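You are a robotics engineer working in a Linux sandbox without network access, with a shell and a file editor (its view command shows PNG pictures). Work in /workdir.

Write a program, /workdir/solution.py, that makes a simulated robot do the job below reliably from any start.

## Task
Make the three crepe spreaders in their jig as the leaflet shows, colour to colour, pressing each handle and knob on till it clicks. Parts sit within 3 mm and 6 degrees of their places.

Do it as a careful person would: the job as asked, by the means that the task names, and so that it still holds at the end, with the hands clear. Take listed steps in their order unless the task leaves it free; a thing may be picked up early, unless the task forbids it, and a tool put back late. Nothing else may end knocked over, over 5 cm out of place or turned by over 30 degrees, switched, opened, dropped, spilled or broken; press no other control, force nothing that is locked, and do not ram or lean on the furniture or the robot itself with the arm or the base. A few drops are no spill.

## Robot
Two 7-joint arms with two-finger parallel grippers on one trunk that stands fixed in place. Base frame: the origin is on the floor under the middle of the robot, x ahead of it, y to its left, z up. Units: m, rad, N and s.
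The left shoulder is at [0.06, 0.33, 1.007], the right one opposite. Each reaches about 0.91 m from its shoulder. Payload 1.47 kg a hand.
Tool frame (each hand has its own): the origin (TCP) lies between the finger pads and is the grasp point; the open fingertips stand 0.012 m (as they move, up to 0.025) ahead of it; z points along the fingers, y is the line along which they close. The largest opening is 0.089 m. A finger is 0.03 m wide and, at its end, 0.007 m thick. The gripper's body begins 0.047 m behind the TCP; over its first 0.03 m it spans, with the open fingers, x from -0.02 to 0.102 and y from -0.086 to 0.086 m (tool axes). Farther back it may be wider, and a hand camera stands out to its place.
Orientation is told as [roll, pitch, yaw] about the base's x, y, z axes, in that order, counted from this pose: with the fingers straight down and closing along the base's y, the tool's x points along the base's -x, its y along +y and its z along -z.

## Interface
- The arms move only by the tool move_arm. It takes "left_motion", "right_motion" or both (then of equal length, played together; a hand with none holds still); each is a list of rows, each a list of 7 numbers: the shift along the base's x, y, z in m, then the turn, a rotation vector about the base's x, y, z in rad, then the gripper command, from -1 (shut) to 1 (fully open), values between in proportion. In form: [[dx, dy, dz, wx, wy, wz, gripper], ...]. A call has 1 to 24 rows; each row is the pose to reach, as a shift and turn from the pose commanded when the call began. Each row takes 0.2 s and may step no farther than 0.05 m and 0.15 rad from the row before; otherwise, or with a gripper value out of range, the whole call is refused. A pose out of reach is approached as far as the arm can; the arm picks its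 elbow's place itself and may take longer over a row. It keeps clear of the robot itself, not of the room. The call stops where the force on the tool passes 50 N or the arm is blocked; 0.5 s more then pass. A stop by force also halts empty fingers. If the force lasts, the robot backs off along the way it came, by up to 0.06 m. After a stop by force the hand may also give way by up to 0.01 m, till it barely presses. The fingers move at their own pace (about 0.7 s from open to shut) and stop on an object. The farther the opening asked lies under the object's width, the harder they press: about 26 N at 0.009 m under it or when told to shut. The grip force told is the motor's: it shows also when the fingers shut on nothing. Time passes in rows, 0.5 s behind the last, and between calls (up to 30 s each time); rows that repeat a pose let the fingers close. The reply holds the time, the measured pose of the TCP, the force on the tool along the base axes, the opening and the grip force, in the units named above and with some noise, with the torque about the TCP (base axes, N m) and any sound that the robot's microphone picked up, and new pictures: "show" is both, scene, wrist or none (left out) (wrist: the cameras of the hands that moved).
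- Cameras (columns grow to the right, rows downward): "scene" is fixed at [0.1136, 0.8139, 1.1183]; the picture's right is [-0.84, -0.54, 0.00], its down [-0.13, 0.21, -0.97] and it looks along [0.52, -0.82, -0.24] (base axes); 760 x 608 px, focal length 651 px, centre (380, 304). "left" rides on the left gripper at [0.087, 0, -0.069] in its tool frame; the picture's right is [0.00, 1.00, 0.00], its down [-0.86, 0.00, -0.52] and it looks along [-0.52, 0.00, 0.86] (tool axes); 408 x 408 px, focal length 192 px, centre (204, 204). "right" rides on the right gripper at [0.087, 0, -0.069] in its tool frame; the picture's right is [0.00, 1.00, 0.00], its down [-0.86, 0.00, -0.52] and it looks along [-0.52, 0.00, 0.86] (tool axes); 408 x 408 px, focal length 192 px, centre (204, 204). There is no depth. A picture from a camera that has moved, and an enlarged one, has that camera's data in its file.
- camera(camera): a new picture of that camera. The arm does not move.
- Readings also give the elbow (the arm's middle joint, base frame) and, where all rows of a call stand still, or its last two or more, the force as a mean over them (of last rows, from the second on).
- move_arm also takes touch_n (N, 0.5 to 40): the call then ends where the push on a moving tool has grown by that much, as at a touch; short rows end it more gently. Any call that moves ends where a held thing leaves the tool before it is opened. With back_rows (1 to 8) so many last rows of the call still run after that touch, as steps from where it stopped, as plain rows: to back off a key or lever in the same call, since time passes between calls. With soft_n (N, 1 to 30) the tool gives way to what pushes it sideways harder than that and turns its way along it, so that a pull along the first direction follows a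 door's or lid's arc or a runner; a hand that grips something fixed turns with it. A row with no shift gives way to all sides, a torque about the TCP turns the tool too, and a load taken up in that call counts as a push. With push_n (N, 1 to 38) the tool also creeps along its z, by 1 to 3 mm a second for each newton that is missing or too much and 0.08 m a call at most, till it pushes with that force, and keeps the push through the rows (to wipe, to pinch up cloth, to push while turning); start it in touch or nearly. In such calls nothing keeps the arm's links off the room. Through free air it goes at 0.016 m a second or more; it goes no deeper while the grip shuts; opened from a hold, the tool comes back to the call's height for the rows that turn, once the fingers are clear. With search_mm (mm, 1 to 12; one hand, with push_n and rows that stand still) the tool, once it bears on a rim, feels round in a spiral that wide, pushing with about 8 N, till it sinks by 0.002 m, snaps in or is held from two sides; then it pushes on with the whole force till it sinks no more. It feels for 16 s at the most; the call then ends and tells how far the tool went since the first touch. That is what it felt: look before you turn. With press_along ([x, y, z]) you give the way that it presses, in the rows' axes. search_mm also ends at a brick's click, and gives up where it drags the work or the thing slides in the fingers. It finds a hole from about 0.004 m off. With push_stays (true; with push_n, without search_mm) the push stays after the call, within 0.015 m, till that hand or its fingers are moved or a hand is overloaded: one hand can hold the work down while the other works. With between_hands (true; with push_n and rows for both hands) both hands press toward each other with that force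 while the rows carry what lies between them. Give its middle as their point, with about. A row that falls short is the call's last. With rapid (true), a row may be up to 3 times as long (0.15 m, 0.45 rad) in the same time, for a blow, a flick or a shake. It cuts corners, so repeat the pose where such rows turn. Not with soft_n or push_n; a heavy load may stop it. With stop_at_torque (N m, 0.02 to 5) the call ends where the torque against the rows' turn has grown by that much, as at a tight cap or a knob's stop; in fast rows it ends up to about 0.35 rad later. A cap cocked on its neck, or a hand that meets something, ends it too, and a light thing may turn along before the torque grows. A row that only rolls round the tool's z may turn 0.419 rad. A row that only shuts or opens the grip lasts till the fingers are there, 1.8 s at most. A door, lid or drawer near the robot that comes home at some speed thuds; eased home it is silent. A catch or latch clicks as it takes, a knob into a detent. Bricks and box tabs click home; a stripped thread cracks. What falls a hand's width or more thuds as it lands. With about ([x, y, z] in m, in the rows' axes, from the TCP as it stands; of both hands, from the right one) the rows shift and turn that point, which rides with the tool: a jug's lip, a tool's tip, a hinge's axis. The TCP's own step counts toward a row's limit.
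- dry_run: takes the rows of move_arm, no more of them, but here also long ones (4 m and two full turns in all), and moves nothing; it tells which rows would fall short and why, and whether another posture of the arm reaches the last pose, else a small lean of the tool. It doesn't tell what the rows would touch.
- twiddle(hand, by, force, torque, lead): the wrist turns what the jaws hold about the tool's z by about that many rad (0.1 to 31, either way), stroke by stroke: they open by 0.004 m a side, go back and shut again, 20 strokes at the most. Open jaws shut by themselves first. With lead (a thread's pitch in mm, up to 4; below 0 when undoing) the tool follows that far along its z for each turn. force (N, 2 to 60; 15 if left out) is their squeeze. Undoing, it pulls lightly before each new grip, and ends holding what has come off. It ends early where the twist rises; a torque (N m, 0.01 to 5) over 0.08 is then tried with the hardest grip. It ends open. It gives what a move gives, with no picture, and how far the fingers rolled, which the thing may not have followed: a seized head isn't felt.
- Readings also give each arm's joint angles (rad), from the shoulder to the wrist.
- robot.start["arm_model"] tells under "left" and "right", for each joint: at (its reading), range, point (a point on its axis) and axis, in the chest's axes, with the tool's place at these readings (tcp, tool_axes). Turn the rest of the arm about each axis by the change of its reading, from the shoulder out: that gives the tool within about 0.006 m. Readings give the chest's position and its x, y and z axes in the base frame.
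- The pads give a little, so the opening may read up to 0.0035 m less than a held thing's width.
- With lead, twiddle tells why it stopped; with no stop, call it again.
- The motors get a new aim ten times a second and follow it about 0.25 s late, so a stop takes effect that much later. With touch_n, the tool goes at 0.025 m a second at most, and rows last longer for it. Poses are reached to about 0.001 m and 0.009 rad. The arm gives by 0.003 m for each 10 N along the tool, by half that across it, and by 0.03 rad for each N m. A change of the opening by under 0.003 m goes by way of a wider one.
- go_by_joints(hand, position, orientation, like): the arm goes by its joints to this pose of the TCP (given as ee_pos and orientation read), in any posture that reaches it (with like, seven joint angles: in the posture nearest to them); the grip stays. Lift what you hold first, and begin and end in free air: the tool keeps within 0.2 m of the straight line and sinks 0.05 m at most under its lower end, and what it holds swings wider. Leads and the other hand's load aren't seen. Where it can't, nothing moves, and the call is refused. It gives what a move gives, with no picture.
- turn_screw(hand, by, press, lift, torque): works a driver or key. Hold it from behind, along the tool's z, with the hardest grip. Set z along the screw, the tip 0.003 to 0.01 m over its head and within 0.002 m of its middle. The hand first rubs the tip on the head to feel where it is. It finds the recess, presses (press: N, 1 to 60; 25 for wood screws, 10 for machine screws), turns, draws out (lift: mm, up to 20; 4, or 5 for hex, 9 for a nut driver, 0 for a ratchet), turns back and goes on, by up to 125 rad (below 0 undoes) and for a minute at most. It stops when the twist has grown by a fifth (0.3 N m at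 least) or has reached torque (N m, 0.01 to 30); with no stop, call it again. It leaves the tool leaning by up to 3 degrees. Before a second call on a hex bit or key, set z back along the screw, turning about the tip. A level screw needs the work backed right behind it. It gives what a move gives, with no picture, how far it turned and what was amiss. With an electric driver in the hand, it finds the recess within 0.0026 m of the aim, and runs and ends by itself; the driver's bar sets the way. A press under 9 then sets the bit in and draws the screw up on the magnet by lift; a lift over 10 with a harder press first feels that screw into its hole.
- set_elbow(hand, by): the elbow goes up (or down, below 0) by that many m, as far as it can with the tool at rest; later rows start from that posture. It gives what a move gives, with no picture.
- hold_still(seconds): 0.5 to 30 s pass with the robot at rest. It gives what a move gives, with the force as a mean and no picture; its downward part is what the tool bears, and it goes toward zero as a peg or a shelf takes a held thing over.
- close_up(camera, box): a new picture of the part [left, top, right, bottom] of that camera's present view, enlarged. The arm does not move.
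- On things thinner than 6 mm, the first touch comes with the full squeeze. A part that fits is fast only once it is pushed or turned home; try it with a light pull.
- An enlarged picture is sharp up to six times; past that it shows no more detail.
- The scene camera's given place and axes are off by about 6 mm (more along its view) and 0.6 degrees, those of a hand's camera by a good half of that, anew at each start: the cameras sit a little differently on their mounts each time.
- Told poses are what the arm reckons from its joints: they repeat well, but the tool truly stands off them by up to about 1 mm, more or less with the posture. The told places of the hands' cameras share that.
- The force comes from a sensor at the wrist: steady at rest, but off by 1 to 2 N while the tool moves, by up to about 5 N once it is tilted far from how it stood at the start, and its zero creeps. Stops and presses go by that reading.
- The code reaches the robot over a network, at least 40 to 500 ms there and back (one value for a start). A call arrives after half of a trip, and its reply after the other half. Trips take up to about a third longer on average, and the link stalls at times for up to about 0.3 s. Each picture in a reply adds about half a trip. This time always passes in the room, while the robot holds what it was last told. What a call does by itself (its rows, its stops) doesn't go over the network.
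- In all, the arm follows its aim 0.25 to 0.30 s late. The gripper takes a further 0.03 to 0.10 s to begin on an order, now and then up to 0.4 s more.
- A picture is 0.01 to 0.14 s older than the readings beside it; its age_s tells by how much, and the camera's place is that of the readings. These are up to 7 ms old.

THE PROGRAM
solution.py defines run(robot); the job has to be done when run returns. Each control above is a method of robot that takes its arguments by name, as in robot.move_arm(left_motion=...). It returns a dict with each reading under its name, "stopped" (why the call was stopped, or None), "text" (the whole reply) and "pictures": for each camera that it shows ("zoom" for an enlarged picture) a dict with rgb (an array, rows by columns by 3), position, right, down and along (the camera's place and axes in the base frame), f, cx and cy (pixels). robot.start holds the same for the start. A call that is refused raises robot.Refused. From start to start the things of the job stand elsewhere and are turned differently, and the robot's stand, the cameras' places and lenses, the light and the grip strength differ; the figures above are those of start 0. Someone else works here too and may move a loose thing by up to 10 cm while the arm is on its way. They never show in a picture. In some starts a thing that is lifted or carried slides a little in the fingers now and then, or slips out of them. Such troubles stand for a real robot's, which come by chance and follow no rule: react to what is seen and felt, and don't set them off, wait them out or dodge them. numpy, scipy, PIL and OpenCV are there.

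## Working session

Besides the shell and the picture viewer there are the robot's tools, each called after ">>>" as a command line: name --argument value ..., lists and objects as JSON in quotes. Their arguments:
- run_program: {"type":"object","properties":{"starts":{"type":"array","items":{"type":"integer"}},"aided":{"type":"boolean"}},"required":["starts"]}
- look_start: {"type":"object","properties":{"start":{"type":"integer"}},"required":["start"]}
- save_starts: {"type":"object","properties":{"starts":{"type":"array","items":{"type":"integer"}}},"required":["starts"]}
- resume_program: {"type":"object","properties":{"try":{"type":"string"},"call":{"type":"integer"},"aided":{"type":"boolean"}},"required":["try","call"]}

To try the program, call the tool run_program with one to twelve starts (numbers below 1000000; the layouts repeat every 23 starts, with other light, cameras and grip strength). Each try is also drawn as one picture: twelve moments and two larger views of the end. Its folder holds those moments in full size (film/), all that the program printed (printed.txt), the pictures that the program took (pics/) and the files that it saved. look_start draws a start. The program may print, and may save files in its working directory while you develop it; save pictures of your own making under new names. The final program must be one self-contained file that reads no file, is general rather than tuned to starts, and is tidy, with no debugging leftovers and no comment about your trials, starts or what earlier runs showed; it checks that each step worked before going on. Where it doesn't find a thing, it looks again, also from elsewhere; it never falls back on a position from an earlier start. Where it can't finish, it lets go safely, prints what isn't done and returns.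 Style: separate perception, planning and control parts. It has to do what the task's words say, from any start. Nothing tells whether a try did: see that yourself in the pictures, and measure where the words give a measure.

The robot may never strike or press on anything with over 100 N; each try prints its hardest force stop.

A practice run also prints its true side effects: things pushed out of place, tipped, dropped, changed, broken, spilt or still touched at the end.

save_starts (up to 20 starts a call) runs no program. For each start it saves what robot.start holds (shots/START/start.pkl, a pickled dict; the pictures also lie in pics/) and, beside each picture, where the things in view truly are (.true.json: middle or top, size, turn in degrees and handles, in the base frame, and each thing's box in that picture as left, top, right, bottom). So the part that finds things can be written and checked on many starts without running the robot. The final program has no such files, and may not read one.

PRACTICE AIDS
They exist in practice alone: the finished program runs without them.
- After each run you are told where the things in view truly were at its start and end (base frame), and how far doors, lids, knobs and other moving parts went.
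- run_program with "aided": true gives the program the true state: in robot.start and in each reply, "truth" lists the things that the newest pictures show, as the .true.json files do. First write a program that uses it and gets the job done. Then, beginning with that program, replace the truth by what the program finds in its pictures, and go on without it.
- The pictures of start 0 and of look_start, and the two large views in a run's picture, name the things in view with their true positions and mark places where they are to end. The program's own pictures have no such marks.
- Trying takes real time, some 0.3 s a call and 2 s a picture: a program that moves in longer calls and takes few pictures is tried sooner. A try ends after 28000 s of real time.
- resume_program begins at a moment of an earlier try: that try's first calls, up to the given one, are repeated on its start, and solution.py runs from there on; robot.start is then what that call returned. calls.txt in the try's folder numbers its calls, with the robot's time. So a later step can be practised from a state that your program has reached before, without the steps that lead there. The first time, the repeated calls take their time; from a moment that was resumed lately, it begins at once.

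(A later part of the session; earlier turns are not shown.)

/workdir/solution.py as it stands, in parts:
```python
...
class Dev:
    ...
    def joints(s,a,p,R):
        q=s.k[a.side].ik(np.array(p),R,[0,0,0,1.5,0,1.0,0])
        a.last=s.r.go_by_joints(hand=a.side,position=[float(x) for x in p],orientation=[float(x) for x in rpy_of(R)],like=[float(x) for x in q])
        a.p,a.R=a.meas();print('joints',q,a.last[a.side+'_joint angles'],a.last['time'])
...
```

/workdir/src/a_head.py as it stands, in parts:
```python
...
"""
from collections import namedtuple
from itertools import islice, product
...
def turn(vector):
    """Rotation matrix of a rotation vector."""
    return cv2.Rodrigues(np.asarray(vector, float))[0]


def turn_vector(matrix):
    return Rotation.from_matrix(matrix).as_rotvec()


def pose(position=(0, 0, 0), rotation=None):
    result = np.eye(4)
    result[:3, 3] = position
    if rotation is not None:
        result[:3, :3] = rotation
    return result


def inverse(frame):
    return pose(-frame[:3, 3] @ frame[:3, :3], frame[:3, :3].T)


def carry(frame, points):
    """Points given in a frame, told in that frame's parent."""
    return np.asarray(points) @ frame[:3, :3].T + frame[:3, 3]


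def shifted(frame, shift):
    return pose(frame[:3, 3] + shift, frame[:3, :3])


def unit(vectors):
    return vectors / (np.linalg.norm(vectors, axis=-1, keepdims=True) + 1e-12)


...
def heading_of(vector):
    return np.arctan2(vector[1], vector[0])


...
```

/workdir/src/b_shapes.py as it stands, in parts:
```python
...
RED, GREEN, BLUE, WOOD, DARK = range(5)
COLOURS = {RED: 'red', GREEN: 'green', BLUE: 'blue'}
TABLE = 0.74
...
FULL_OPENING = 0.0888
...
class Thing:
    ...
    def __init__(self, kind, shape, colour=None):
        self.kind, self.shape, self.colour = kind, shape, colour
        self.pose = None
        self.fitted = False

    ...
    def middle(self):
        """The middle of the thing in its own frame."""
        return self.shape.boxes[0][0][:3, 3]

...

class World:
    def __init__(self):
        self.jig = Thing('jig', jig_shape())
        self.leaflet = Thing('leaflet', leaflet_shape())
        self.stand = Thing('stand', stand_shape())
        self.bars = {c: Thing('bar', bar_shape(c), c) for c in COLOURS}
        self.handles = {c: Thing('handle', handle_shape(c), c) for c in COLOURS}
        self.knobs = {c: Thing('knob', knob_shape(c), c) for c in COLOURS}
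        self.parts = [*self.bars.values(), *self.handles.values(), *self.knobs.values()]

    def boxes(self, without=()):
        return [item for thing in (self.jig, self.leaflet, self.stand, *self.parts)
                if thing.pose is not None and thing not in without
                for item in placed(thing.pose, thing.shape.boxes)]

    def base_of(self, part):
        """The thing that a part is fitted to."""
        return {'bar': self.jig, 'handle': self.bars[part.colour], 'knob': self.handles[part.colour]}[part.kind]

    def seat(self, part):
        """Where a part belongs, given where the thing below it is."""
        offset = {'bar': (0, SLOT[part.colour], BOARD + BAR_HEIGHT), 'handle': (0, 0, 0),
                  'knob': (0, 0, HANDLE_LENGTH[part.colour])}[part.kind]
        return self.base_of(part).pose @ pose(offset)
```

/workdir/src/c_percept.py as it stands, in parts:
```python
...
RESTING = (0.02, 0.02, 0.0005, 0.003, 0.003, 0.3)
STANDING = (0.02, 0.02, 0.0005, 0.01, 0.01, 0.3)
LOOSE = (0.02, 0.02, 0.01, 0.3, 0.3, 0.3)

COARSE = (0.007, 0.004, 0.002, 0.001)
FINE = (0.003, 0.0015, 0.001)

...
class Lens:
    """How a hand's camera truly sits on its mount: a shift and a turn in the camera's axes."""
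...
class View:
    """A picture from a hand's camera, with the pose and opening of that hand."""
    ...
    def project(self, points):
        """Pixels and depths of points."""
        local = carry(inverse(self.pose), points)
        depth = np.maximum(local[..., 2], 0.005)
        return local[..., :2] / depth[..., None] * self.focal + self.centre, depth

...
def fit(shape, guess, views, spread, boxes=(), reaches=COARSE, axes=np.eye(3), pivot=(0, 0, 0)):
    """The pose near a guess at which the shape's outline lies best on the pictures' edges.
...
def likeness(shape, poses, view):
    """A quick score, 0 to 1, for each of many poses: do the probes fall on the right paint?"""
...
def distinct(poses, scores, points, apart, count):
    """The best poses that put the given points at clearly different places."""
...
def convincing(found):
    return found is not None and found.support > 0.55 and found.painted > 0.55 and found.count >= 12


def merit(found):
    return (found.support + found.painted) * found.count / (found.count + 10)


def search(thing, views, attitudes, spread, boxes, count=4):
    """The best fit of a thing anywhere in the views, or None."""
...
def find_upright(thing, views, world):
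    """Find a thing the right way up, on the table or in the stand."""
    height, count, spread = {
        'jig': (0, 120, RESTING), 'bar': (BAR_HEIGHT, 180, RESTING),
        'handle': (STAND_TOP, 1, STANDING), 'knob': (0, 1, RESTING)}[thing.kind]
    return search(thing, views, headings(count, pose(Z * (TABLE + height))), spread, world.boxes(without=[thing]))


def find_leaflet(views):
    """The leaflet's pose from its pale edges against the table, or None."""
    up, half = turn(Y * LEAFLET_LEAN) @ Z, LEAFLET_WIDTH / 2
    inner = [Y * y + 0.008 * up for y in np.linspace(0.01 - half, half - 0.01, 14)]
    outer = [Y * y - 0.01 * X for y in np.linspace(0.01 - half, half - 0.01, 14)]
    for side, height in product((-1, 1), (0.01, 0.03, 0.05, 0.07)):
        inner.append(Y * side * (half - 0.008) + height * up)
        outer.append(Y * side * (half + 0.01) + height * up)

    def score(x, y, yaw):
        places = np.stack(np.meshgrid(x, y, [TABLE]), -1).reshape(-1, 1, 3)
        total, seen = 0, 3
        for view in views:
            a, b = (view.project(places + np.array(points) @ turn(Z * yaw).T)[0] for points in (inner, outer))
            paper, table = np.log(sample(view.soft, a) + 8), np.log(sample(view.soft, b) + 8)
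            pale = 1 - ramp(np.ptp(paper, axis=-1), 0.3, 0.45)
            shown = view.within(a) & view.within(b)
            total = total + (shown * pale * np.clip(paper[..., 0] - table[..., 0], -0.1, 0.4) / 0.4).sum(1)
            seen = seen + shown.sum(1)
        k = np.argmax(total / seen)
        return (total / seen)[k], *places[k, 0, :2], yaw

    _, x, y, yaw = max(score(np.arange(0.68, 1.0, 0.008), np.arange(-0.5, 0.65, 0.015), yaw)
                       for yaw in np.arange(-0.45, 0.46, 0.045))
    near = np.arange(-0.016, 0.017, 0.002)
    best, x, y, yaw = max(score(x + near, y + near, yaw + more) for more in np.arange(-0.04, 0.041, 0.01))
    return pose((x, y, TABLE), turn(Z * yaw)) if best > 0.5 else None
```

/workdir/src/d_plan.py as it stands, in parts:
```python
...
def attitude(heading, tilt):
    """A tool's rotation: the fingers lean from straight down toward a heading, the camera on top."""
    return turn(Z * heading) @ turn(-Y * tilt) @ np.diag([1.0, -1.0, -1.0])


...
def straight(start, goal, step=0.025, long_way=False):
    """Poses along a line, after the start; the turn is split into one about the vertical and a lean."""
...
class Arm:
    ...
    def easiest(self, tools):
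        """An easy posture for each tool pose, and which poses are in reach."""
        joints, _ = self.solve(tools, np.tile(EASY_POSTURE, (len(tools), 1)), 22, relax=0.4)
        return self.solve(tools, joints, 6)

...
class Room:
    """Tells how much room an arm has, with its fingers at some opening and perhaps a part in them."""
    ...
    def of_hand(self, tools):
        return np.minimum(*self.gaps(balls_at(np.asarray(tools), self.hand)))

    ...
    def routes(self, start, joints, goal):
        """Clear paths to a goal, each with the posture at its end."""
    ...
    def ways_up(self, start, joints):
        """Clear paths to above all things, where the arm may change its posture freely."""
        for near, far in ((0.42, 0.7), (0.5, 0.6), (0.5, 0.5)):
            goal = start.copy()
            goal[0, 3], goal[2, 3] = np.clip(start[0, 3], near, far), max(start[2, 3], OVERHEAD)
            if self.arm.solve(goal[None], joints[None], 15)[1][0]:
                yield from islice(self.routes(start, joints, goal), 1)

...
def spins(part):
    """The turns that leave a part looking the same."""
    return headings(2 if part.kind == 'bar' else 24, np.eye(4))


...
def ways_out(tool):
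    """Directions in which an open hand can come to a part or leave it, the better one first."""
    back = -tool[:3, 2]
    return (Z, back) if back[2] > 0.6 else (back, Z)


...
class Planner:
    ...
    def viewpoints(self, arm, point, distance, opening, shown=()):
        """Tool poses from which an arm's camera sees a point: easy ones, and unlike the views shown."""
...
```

```bash
cd /workdir; python3 - <<'E'
s=open('src/c_percept.py').read()
s=s.replace("""LOOSE = (0.02, 0.02, 0.01, 0.3, 0.3, 0.3)
""","""LOOSE = (0.02, 0.02, 0.01, 0.3, 0.3, 0.3)
SETTLED = (0.003, 0.003, 0.0005, 0.003, 0.003, 0.02)
HELD = (0.002, 0.001, 0.002, 0.008, 0.03, 0.008)
""")
s=s.replace("""def find_leaflet(views):""",'''def find_held(part, views, guess, boxes):
    """A part between the fingers: where it is expected, or slid and pivoted between the pads."""
    tool, half = views[0].tool, part.shape.boxes[0][1]
    pad = carry(tool, 0.012 * Z)

    def fit_from(start):
        return fit(part.shape, start, views, HELD, boxes, axes=tool[:3, :3], pivot=carry(inverse(start), pad))

    along = guess[:3, half.argmax()]
    across = np.cross(along, tool[:3, 1])
    poses = np.array([pose(pad, turn(tool[:3, 1] * angle)) @ shifted(guess, along * slide + across * aside - pad)
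                      for angle, slide, aside in product(np.arange(-1.2, 1.21, 0.06),
                                                         np.arange(-1, 1.01, 0.05) * half.max(), (-0.008, 0, 0.008))])
    others = distinct(poses, likeness(part.shape, poses, views[0]), part.shape.probes[:, :3], 0.008, 3)
    unmoved = fit_from(guess)
    moved = max(map(fit_from, others), key=merit, default=unmoved)
    best = moved if merit(moved) > merit(unmoved) + 0.12 else unmoved
    return best if convincing(best) else None


def find_again(thing, views, world, spread):
    """A thing close to where it is thought to be, or None."""
    found = fit(thing.shape, thing.pose, views, spread, world.boxes(without=[thing]), pivot=thing.middle)
    return found if convincing(found) else None


def stand_under(handles):
    """The pose of the stand that these handles are in: it holds the longest in its middle."""
    feet = sorted((handle.pose[:2, 3] for handle in handles), key=lambda foot: foot[1])
    return pose((*np.mean(feet, 0), TABLE), turn(Z * heading_of(feet[-1] - feet[0])))


def find_leaflet(views):''')
s=s.replace('''"""The pose of the stand that these handles are in: it holds the longest in its middle."""''','''"""The pose of the stand in which these handles make a row."""''')
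open('src/c_percept.py','w').write(s)
s=open('src/b_shapes.py').read()
s=s.replace('''

class World:''','''
    def apart(self, a, b):
        """How far the thing's ends move between two poses, not counting turns that leave it the same."""
        half = self.shape.boxes[0][1]
        ends = self.middle + np.outer((-1, 1), np.eye(3)[half.argmax()] * half.max())
        orders = (ends, ends[::-1]) if self.kind == 'bar' else (ends,)
        moved = min(np.linalg.norm(carry(a, ends) - carry(b, order), axis=1).max() for order in orders)
        return max(moved, np.linalg.norm(a[:3, 2] - b[:3, 2]) * half.min())


class World:''')
open('src/b_shapes.py','w').write(s)
E
cat > src/e_hand.py <<'E'
# ======================================================================================
# Control: one hand
# ======================================================================================

FINGERS_DOWN = np.diag([-1.0, 1.0, -1.0])
TOUCH = 6


class Setback(Exception):
    """A step didn't work out."""


class Hand(Arm):
    """An arm with its gripper and its camera."""

    def __init__(self, robot, side):
        super().__init__(robot.start, side)
        self.robot, self.lens = robot, Lens()
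        self.asked = FULL_OPENING
        self.part = self.hold = None
        self.lag = np.zeros(3)
        self.clicked = False
        self.read(robot.start)

    def read(self, reply):
        angles = reply[f'{self.side}_orientation']
        self.tool = pose(reply[f'{self.side}_ee_pos'], Rotation.from_euler('xyz', angles).as_matrix() @ FINGERS_DOWN)
        self.joints = np.array(reply[f'{self.side}_joint angles'])
        self.opening = reply[f'{self.side}_width']
        self.force = np.array(reply[f'{self.side}_ft_force'])
        self.clicked |= bool(re.search('heard.*(snap|click)', reply['text']))
        return reply

    def rows(self, path):
        grip = float(np.clip(2 * self.asked / FULL_OPENING - 1, -1, 1))
        return {f'{self.side}_motion': [
            [*(tool[:3, 3] - self.tool[:3, 3]).tolist(), *turn_vector(tool[:3, :3] @ self.tool[:3, :3].T).tolist(), grip]
            for tool in path]}

    def is_at(self, tool, distance=0.012):
        return (np.linalg.norm(tool[:3, 3] - self.tool[:3, 3]) < distance
                and np.linalg.norm(turn_vector(tool[:3, :3] @ self.tool[:3, :3].T)) < 0.04)

    def can_follow(self, path):
        return 'fall short' not in self.robot.dry_run(**self.rows(path[::-(len(path) // -23)][:23] + path[-1:]))['text']

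    def follow(self, path, **options):
        """Moves through the poses; tells whether it came to the last one unstopped."""
        for first in range(0, len(path), 24):
            piece = path[first:first + 24]
            stopped = self.read(self.robot.move_arm(**self.rows(piece), **options))['stopped']
            self.lag = np.zeros(3) if stopped else self.tool[:3, 3] - piece[-1][:3, 3]
            if stopped or not self.is_at(piece[-1]):
                return False
        return True

    def feel_to(self, tool, force=TOUCH, step=0.005):
        """Moves slowly in a line, and stops at a touch."""
        return self.follow(straight(self.tool, tool, step), touch_n=force)

    def settle(self, tool, point=(0, 0, 0)):
        """Corrects what a move has left over, judged at a point of the tool."""
        for _ in range(3):
            if np.linalg.norm(carry(tool, point) - carry(self.tool, point)) < 0.0005 or not self.is_at(tool):
                break
            self.follow([tool])

    def ease(self):
        """Takes back the part of the last move that went into pressing."""
        if np.linalg.norm(self.lag) > 0.001:
            self.follow([shifted(self.tool, self.lag)])

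    def swing(self, tool, joints):
        """Goes by the joints to a pose and posture in free air."""
        angles = Rotation.from_matrix(tool[:3, :3] @ FINGERS_DOWN).as_euler('xyz')
        try:
            self.read(self.robot.go_by_joints(hand=self.side, position=tool[:3, 3].tolist(),
                                              orientation=angles.tolist(), like=joints.tolist()))
        except self.robot.Refused:
            return False
        return self.is_at(tool)

    def set_opening(self, opening):
        self.asked = opening
        self.follow([self.tool] * 2)

    def is_loaded(self):
        return self.part is not None and self.opening > 0.55 * self.part.width

    def look(self):
        reply = self.read(self.robot.move_arm(**self.rows([self.tool]), show='wrist'))
        return View(reply['pictures'][self.side], self.lens, self.tool, self.opening)

    def zoom(self, view, point, radius):
        """An enlarged picture of a place in the present view."""
        pixel, depth = view.project(point)
        half = int(np.clip(radius * view.focal / depth, 34, 150))
        left, top = np.clip(pixel - half, 0, view.size - 2 * half).astype(int).tolist()
        reply = self.robot.close_up(camera=self.side, box=[left, top, left + 2 * half, top + 2 * half])
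        return View(reply['pictures']['zoom'], self.lens, self.tool, self.opening)


E
cat > src/f_job.py <<'E'
# ======================================================================================
# Control: the job
# ======================================================================================

ATTEMPTS = 8
PRESSES = (10, 18, 28)


class Job:
    def __init__(self, robot):
        self.world = World()
        self.hands = [Hand(robot, side) for side in ('left', 'right')]
        self.planner = Planner(self.world, self.hands)

    # ---- Getting about -----------------------------------------------------------------

    def room(self, hand):
        if hand.part is None:
            return Room(self.world, hand, hand.asked)
        return Room(self.world, hand, hand.opening, [hand.part], hand.part, hand.hold)

    def take_one_of(self, hand, routes):
        """Follows the first route that the robot finds in reach; tells whether it came to its end."""
        for path, _ in islice(routes, 4):
            if hand.can_follow(list(path)):
                return hand.follow(path)
        return False

    def rise(self, hand):
        if hand.tool[2, 3] < OVERHEAD - 0.01:
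            if not self.take_one_of(hand, self.room(hand).ways_up(hand.tool, hand.joints)):
                goal = shifted(hand.tool, (min(0.55 - hand.tool[0, 3], 0), 0, OVERHEAD - hand.tool[2, 3]))
                hand.feel_to(shifted(hand.tool, Z * min(0.15, OVERHEAD - hand.tool[2, 3])), force=15)
                hand.feel_to(goal, force=15)
        return hand.tool[2, 3] > OVERHEAD - 0.04

    def go_home(self, hand):
        if not hand.is_at(hand.home):
            if not (self.rise(hand) and hand.swing(hand.home, hand.home_joints)):
                raise Setback(f'the {hand.side} hand has no way home')

    def make_way_for(self, hand):
        for other in self.hands:
            if other is not hand:
                self.go_home(other)

    def come_down(self, hand, approach, opening):
        self.make_way_for(hand)
        if not self.rise(hand):
            raise Setback(f'the {hand.side} hand has no way up')
        if not hand.swing(approach.entry, approach.joints):
            self.go_home(hand)
            if not hand.swing(approach.entry, approach.joints):
                raise Setback('the arm could not take its posture')
        hand.asked = opening
        if not hand.follow(approach.path):
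            raise Setback('the way down was blocked')

    def look_at(self, point, distance, shown=(), hands=None):
        """A view of a point, unlike the views shown, or None if no camera can be brought there."""
        options = [(cost + 0.4 * hand.is_at(hand.home), hand, tool) for hand in hands or self.hands
                   for cost, tool in self.planner.viewpoints(hand, point, distance, FULL_OPENING, shown)]
        for _, hand, tool in sorted(options, key=lambda option: option[0])[:5]:
            room = Room(self.world, hand, FULL_OPENING)
            approach = room.approach(tool, hand.easiest(tool[None])[0][0])
            if approach:
                self.make_way_for(hand)
                if self.take_one_of(hand, islice(room.routes(hand.tool, hand.joints, tool), 1)):
                    if hand.asked < FULL_OPENING:
                        hand.set_opening(FULL_OPENING)
                else:
                    self.come_down(hand, approach, FULL_OPENING)
                return hand.look()
        return None

    # ---- Finding things ----------------------------------------------------------------

    def get_ready(self):
        """Brings the hands up, finds the fixed things, calibrates the cameras and finds the parts."""
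        world = self.world
        for hand in self.hands:
            hand.follow(straight(hand.tool, shifted(hand.tool, Z * max(OVERHEAD + 0.03 - hand.tool[2, 3], 0.01))))
        for hand in self.hands:
            self.go_home(hand)
        views = []
        for y, heading, tilt in ((0.3, -0.2, 0.8), (0.15, 0.0, 0.6), (0.42, -0.6, 0.6), (0.1, 0.3, 0.9)):
            for hand in self.hands:
                tool = pose((0.46, y * hand.outward, OVERHEAD + 0.01), attitude(heading * hand.outward, tilt))
                self.make_way_for(hand)
                if hand.swing(tool, hand.easiest(tool[None])[0][0]):
                    views.append(hand.look())
            self.survey(views)
            if all(thing.pose is not None for thing in (world.leaflet, world.jig, world.stand)):
                break
        if world.jig.pose is None:
            raise Setback("the jig wasn't found")
        for hand in self.hands[::-1]:
            shown = []
            for _ in range(4):
                shown += filter(None, [self.look_at(world.jig.pose[:3, 3], 0.27, shown, [hand])])
            own = [view for view in views if view.lens is hand.lens]
            world.jig.pose = calibrate(hand.lens, shown + own, world.jig, world.boxes(without=[world.jig]))
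            views += shown
        self.survey(views)

    def survey(self, views):
        """Updates all things from wide views."""
        world = self.world
        found = find_leaflet(views)
        world.leaflet.pose = world.leaflet.pose if found is None else found
        for thing in (world.jig, *world.handles.values(), *world.bars.values(), *world.knobs.values()):
            found = thing.pose is not None and find_again(thing, views, world, RESTING)
            found = found or find_upright(thing, views, world)
            if found:
                thing.pose = found.pose
            if thing.kind == 'handle' and all(handle.pose is not None for handle in world.handles.values()):
                world.stand.pose = stand_under(world.handles.values())

    def find(self, part, last_seen):
        """Looks for a part, first where it was last seen and then all over the table."""
        points = [np.array([x, y, TABLE]) for x in (0.45, 0.72) for y in (-0.42, -0.14, 0.14, 0.42)]
        points = sorted(points, key=lambda point: np.linalg.norm(point - last_seen))
        views = []
        for point, distance in [(last_seen, 0.3)] * 2 + [(point, 0.36) for point in points] * 2:
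            view = self.look_at(np.array([*point[:2], TABLE]), distance, views)
            if view:
                views.append(view)
                found = find_upright(part, [view], self.world)
                if found:
                    part.pose = found.pose
                    return
        raise Setback(f"the {part} wasn't found")

    # ---- Handling a part ---------------------------------------------------------------

    def take(self, part, goals):
        """Grasps a part so that it can be brought to one of the goals; gives the hand."""
        for _ in range(4):
            pick = self.planner.pick(part, goals)
            if pick is None:
                raise Setback('no grasp was found')
            hand, expected = pick.arm, part.pose
            self.come_down(hand, pick.approach, pick.opening)
            view = hand.look()
            found = find_again(part, [view], self.world, RESTING) or find_upright(part, [view], self.world)
            if not found:
                self.lose(part)
                raise Setback('it is no longer there')
            part.pose = min(found.pose @ spins(part), key=lambda at: np.linalg.norm(at - expected))
            if part.apart(expected, part.pose) < 0.012:
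                break
        else:
            raise Setback('it kept moving')
        tool = part.pose @ pick.grip
        if not hand.feel_to(tool) and not hand.is_at(tool, 0.003):
            hand.feel_to(pick.approach.path[-1])
            raise Setback('the fingers met something')
        hand.settle(tool)
        hand.set_opening(0)
        hand.part, hand.hold = part, inverse(hand.tool) @ part.pose
        if abs(hand.opening - part.width) > 0.004:
            raise Setback('the fingers missed it')
        return hand

    def lose(self, part):
        part.last_seen, part.pose = part.pose[:3, 3], None

    def check_hold(self, hand, detail=False):
        """Measures how the part lies in the fingers; gives the pictures."""
        part = hand.part
        part.pose = hand.tool @ hand.hold
        if not hand.is_loaded():
            raise Setback('it slipped out')
        views = [hand.look()]
        if detail:
            views.append(hand.zoom(views[0], part.pose[:3, 3], 0.025))
        found = find_held(part, views, hand.tool @ hand.hold, self.world.boxes(without=[part]))
        if not hand.is_loaded():
            raise Setback('it slipped out')
        if not found:
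            raise Setback("it isn't seen in the fingers")
        part.pose, hand.hold = found.pose, inverse(hand.tool) @ found.pose
        return views

    def bring(self, hand, goals):
        """Carries the held part to where it overlooks one of the goals; gives the place and the pictures."""
        part = hand.part
        for _ in range(4):
            place = self.planner.place(hand, part, hand.hold, goals, hand.tool, hand.joints)
            if place is None:
                raise Setback("it can't be put in as it is held")
            hold = hand.hold
            arrived = self.take_one_of(hand, self.room(hand).routes(hand.tool, hand.joints, place.watch))
            views = self.check_hold(hand)
            if arrived and part.apart(hold, hand.hold) < 0.008:
                return place, views
        raise Setback("it couldn't be brought to its place")

    def check_base(self, part, views):
        base = self.world.base_of(part)
        found = find_again(base, views, self.world, SETTLED)
        if found:
            base.pose = found.pose
        return bool(found)

    def insert(self, hand):
        """Brings the held part over its seat and lowers it in."""
        part, world = hand.part, self.world
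        place, views = self.bring(hand, [world.seat(part)])
        if not self.check_base(part, views):
            raise Setback(f"the {world.base_of(part)} isn't seen in its place")

        def over(height):
            return shifted(world.seat(part) @ place.spin @ inverse(hand.hold), Z * height)

        hover = ENTRY[part.kind] + 0.006
        for attempt in range(4):
            hand.feel_to(over(hover))
            hold = hand.hold
            views = self.check_hold(hand, detail=part.kind == 'handle')
            if part.kind != 'knob':
                self.check_base(part, views)
            if part.apart(hold, hand.hold) > 0.008:
                hand.feel_to(shifted(hand.tool, Z * 0.025))
                place, _ = self.bring(hand, [world.seat(part)])
                continue
            hand.settle(over(hover), hand.hold[:3, 3])
            hand.clicked = False
            if self.lower(hand, over(0)):
                return
            hand.feel_to(shifted(hand.tool, Z * max(over(hover)[2, 3] - hand.tool[2, 3], 0.004)))
        raise Setback("it didn't go in")

    def lower(self, hand, seated):
        """Lowers the part along its seat's axis, giving way to chamfers; tells whether it is in."""
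        for force in (5, 8):
            start = hand.tool
            depth = start[2, 3] - seated[2, 3] + 0.004
            hand.feel_to(shifted(start, -Z * depth), force, step=0.0025)
            hand.ease()
            if not hand.is_loaded():
                raise Setback('it slipped out')
            left = hand.tool[2, 3] - seated[2, 3]
            if left < 0.003 or hand.clicked:
                return True
            hand.follow([shifted(hand.tool, (hand.tool[:3, 3] - start[:3, 3]) * (1, 1, 0))])
        return False

    def press(self, hand):
        """Presses the held part down, harder each time, till it clicks."""
        for force in PRESSES:
            if hand.clicked:
                break
            hand.feel_to(shifted(hand.tool, -Z * (0.003 + force / 1500)), force, step=0.002)
            hand.ease()
        return hand.clicked

    def release(self, hand):
        """Opens the fingers and draws the hand away from the part."""
        part = hand.part
        part.pose = hand.tool @ hand.hold
        hand.part = None
        for spare in (0.02, 0.008):
            opening = max(hand.opening, part.width) + spare
            room = Room(self.world, hand, opening, [part])
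            if room.of_hand([hand.tool])[0] > 0:
                break
        hand.set_opening(opening)
        paths = [straight(hand.tool, shifted(hand.tool, way * WATCH_DISTANCE), 0.012) for way in ways_out(hand.tool)]
        least = min(room.of_hand([hand.tool])[0], 0) - 0.002
        hand.follow(next((path for path in paths if room.follow(path, hand.joints, least) is not None), paths[0]))

    def is_seated(self, part, views):
        """Whether the pictures show a part in its place."""
        seat = self.world.seat(part)
        found = fit(part.shape, seat, views, (0.004, 0.004, 0.004, 0.05, 0.05, 0.05),
                    self.world.boxes(without=[part]), pivot=part.middle)
        return convincing(found) and part.apart(seat, found.pose) < 0.004

    def fit_part(self, part):
        if part.pose is None:
            self.find(part, part.last_seen)
        hand = self.take(part, [self.world.seat(part)])
        hand.follow(straight(hand.tool, shifted(hand.tool, Z * LIFT), 0.012))
        self.check_hold(hand)
        self.insert(hand)
        if part.kind != 'bar' and not self.press(hand):
            raise Setback("it didn't click")
        self.release(hand)
        if not self.is_seated(part, [hand.look()]):
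            self.lose(part)
            raise Setback("it isn't seen in its place")
        part.pose, part.fitted = self.world.seat(part), True

    def recover(self):
        """Frees the hands after a setback."""
        for hand in self.hands:
            part = hand.part
            if part is not None:
                if hand.is_loaded():
                    hand.feel_to(shifted(hand.tool, -Z * 0.2))
                self.release(hand)
                self.lose(part)

    def run(self):
        self.get_ready()
        for part in self.world.parts:
            for _ in range(ATTEMPTS):
                try:
                    self.fit_part(part)
                    break
                except Setback as setback:
                    print(f'{part}: {setback}')
                    self.recover()
                    if "wasn't found" in str(setback):
                        break
        for hand in self.hands:
            self.go_home(hand)


def run(robot):
    job = Job(robot)
    job.run()
    print('Not done:', [str(part) for part in job.world.parts if not part.fitted])
E
sed -i 's/^from collections import namedtuple/import re\nfrom collections import namedtuple/' src/a_head.py
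sed -i 's/^        self.fitted = False/        self.last_seen = np.array([0.6, 0.0, TABLE])\n        self.fitted = False/' src/b_shapes.py
cat > src/z_dev.py <<'E'


# ---- DEV ONLY ----
import pickle as _pickle, time as _time, traceback as _tb
np.set_printoptions(precision=4, suppress=True, linewidth=250)
_VIEWS = []; _STATE = {'truth': None, 't': 0, 'job': None, 't0': _time.time()}
def _log(*a): print(f"[{_STATE['t']:6.1f}]", *a, flush=True)
def _fs(f): return 'None' if not f else f"p={f.pose[:3,3]} z={f.pose[:3,2].round(3)} yaw={np.degrees(heading_of(f.pose[:3,0])):.1f} sup={f.support:.2f} pnt={f.painted:.2f} n={f.count}"
def _true(th):
    n = {RED: 'short', GREEN: 'medium', BLUE: 'long'}
    if th.colour is None or not _STATE['truth']: return None
    name = f'{COLOURS[th.colour]} handle knob' if th.kind == 'knob' else f'{n[th.colour]} spreader {th.kind}'
    T = _STATE['truth']; T = T['things'] if isinstance(T, dict) and 'things' in T else T
    return next((t for t in T if t['name'] == name), None)
def _err(th, f):
    t = _true(th)
    if not t: return ''
    return f" TRUE c={t['centre']} tilt={t.get('tilt')}" + (f" err={((carry(f.pose, th.middle) - t['centre']) * 1000).round(1)}" if f else '')
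class _Spy:
    def __init__(s, robot): s._r = robot; s.start = robot.start; s.Refused = robot.Refused; s.n = 0
    def __getattr__(s, name):
        def call(**kw):
            try: r = getattr(s._r, name)(**kw)
            except s.Refused as e:
                _log('   REFUSED', name, e); raise
            s.n += 1
            _STATE['t'] = r.get('time', _STATE['t'])
            if r.get('pictures') and r.get('truth'): _STATE['truth'] = r['truth']
            side = kw.get('hand') or ('left' if 'left_motion' in kw else 'right')
            if name == 'dry_run':
                if 'fall short' in r['text']: _log('   DRY', r['text'][:300])
            elif name in ('move_arm', 'go_by_joints'):
                rows = kw.get(side + '_motion')
                opt = {k: v for k, v in kw.items() if k in ('touch_n', 'show', 'search_mm', 'push_n')}
                heard = [l for l in r['text'].split('\n') if 'heard' in l]
                _log(f"   #{s.n} {side[0]} {'J' if rows is None else len(rows)} {'' if rows is None else (np.array(rows[-1][:3]) * 1000).round(1)} {opt or ''} p={r[side + '_ee_pos']} w={r[side + '_width']} F={r[side + '_ft_force']}",
                     *([f"q={np.round(r[side + '_joint angles'], 2)}"] if rows is None or len(rows) > 9 else []), *heard, ('STOP ' + r['stopped'][:110]) if r['stopped'] else '')
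            return r
        return call
_View_init = View.__init__
def _vi(self, picture, lens, tool, opening):
    _View_init(self, picture, lens, tool, opening)
    job = _STATE['job']; self.index = len(_VIEWS)
    hand = next(h for h in job.hands if h.lens is lens); w = job.world
    _VIEWS.append(dict(picture=picture, side=hand.side, lens=lens.error.copy(), tool=tool, opening=opening, t=_STATE['t'], truth=_STATE['truth'],
                       poses={str(t): t.pose for t in (w.jig, w.leaflet, w.stand, *w.parts)}, part=str(hand.part), hold=hand.hold))
View.__init__ = _vi
def _wrap(name, thing_at=0, views_at=1):
    f = globals()[name]
    def g(*a, **k):
        t = _time.time(); r = f(*a, **k)
        _log(f" {name} {a[thing_at]} v{[v.index for v in a[views_at]]} {_fs(r)}{_err(a[thing_at], r)} ({_time.time() - t:.1f}s)")
        return r
    globals()[name] = g
for _n in ('find_upright', 'find_again', 'find_held', 'find_anyhow'):
    if _n in globals(): _wrap(_n)
_fl = find_leaflet
def find_leaflet(views):
    r = _fl(views); _log(' leaflet', None if r is None else (r[:3, 3], round(float(heading_of(r[:3, 0])), 3))); return r
_cal = calibrate
def calibrate(lens, views, jig, boxes):
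    r = _cal(lens, views, jig, boxes); _log(' calibrate', [v.index for v in views], lens.error * 1000, r[:3, 3], round(float(heading_of(r[:3, 0])), 4)); return r
def _ht(T):
    f = np.cross(Z, T[:3, 1]); return np.round([heading_of(f), np.arctan2(T[:3, 2] @ unit(f), -T[2, 2])], 2)
_pick = Planner.pick
def _pk(self, part, *a, **k):
    t = _time.time(); p = _pick(self, part, *a, **k)
    _log(f'PICK {part}', p and (p.arm.side, _ht(part.pose @ p.grip), p.grip[:3, 3], round(p.opening, 3), p.approach.joints.round(2)), f'({_time.time() - t:.1f}s)'); return p
Planner.pick = _pk
def _trace(name):
    f = getattr(Job, name)
    def g(self, *a, **k):
        _log(name.upper(), *[str(x) for x in a if isinstance(x, Thing)]); r = f(self, *a, **k)
        if isinstance(r, (bool, np.bool_)): _log(name.upper(), '->', r)
        return r
    setattr(Job, name, g)
for _n in ('fit_part', 'insert', 'lower', 'press', 'release', 'is_seated', 'recover', 'find', 'bring', 'set_down', 'rearrange', 'inspect'):
    if hasattr(Job, _n): _trace(_n)
_Job_init = Job.__init__
def _ji(self, robot): _Job_init(self, robot); _STATE['job'] = self
Job.__init__ = _ji
_run = run
def run(robot):
    try: _run(_Spy(robot))
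    except Exception: _tb.print_exc(); print(_tb.format_exc())
    finally:
        _pickle.dump(_VIEWS, open('views.pkl', 'wb')); _log('END real', round(_time.time() - _STATE['t0']), 'cpu', round(_time.process_time()), 'views', len(_VIEWS))
E
cat > build.sh <<'E'
#!/bin/bash
cd /workdir
if [ "$1" = final ]; then cat src/[a-y]_*.py > solution.py; else cat src/[a-z]_*.py $1 > solution.py; fi
python3 -m py_compile solution.py && rm -rf __pycache__ && wc -l solution.py
E
chmod +x build.sh; ./build.sh
```

```text
1625 solution.py
```

>>> run_program --starts '[2]' --aided true

```text
start 2: the program ran to its end; ended at 833 s after 466 calls; force stops 2, the hardest at 50 N; side effects: pressed on wallx- with the arm or base; picture: runs/007_start2/film.png
truly, at the start (base frame, m): short spreader bar middle [0.416, 0.223, 0.75], turned -158.0 degrees; medium spreader bar middle [0.529, 0.136, 0.75], turned 152.0 degrees; long spreader bar middle [0.684, 0.219, 0.75], turned -48.0 degrees; short spreader handle middle [0.706, -0.326, 0.821], turned -58.0 degrees; red handle knob middle [0.524, -0.27, 0.755], turned -98.0 degrees; medium spreader handle middle [0.653, -0.241, 0.831], turned -58.0 degrees; green handle knob middle [0.863, -0.309, 0.755], turned 131.0 degrees; long spreader handle middle [0.679, -0.283, 0.841], turned -58.0 degrees; blue handle knob middle [0.393, -0.391, 0.755], turned 173.0 degrees; handle stand middle [0.679, -0.283, 0.751], turned -58.0 degrees
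truly, at the end (base frame, m): short spreader bar middle [0.64, 0.06, 0.762], turned 90.0 degrees; medium spreader bar middle [0.64, -0.025, 0.762], turned 90.0 degrees; long spreader bar middle [0.64, -0.11, 0.762], turned -90.0 degrees; short spreader handle middle [0.707, -0.326, 0.821], turned -58.0 degrees; red handle knob middle [0.648, -0.335, 0.753], turned -54.0 degrees; medium spreader handle middle [0.542, -0.061, 0.759], turned -112.0 degrees; green handle knob middle [0.863, -0.309, 0.755], turned 131.0 degrees; long spreader handle middle [0.614, -0.11, 0.863], turned -37.0 degrees; blue handle knob middle [0.393, -0.391, 0.755], turned 173.0 degrees; handle stand middle [0.68, -0.283, 0.751], turned -58.0 degrees
2, -0.82,  0.48, -0.09])) (0.4s)
[ 828.2]    #464 r 2 [ 0.   0.  16.9]  p=[0.6358, -0.3233, 1.0608] w=0.0465 F=[-0.6, 0.4, -0.2] 
[ 829.2]    #465 r J   p=[0.6424, -0.3322, 1.0627] w=0.0459 F=[-0.6, 0.5, 0.1] q=[-1.62  0.85  1.72  2.13 -0.8   0.46 -0.11] 
[ 833.0]    #466 r 11 [   1.2   -4.7 -225.2]  p=[0.6388, -0.3287, 1.0535] w=0.0459 F=[-0.3, 0.4, 0.2] q=[-1.64  0.77  1.71  2.16 -0.68  0.41 -0.18] STOP stopped in row 3 (right hand): the arm was blocked (forearm on something outside); the commanded pose is now t
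red knob: the way down was blocked
[ 833.0] RECOVER
[ 833.0] FIT_PART green knob
Traceback (most recent call last):
  File "solution.py", line 1622, in run
    try: _run(_Spy(robot))
         ~~~~^^^^^^^^^^^^^
  File "solution.py", line 1537, in run
    job.run()
    ~~~~~~~^^
  File "solution.py", line 1524, in run
    self.fit_part(part)
    ~~~~~~~~~~~~~^^^^^^
  File "solution.py", line 1611, in g
    _log(name.upper(), *[str(x) for x in a if isinstance(x, Thing)]); r = f(self, *a, **k)
                                                                          ~^^^^^^^^^^^^^^^
  File "solution.py", line 1497, in fit_part
    hand = self.take(part, [self.world.seat(part)])
                            ~~~~~~~~~~~~~~~^^^^^^
  File "solution.py", line 371, in seat
    return self.base_of(part).pose @ pose(offset)
           ~~~~~~~~~~~~~~~~~~~~~~~~^~~~~~~~~~~~~~
ValueError: matmul: Input operand 0 does not have enough dimensions (has 0, gufunc core with signature (n?,k),(k,m?)->(n?,m?) requires 1)
Traceback (most recent call last):
  File "solution.py", line 1622, in run
    try: _run(_Spy(robot))
         ~~~~^^^^^^^^^^^^^
  File "solution.py", line 1537, in run
    job.run()
    ~~~~~~~^^
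  File "solution.py", line 1524, in run
    self.fit_part(part)
    ~~~~~~~~~~~~~^^^^^^
  File "solution.py", line 1611, in g
    _log(name.upper(), *[str(x) for x in a if isinstance(x, Thing)]); r = f(self, *a, **k)
                                                                          ~^^^^^^^^^^^^^^^
  File "solution.py", line 1497, in fit_part
    hand = self.take(part, [self.world.seat(part)])
                            ~~~~~~~~~~~~~~~^^^^^^
  File "solution.py", line 371, in seat
    return self.base_of(part).pose @ pose(offset)
           ~~~~~~~~~~~~~~~~~~~~~~~~^~~~~~~~~~~~~~
ValueError: matmul: Input operand 0 does not have enough dimensions (has 0, gufunc core with signature (n?,k),(k,m?)->(n?,m?) requires 1)

[ 833.0] END real 935 cpu 61 views 95
```

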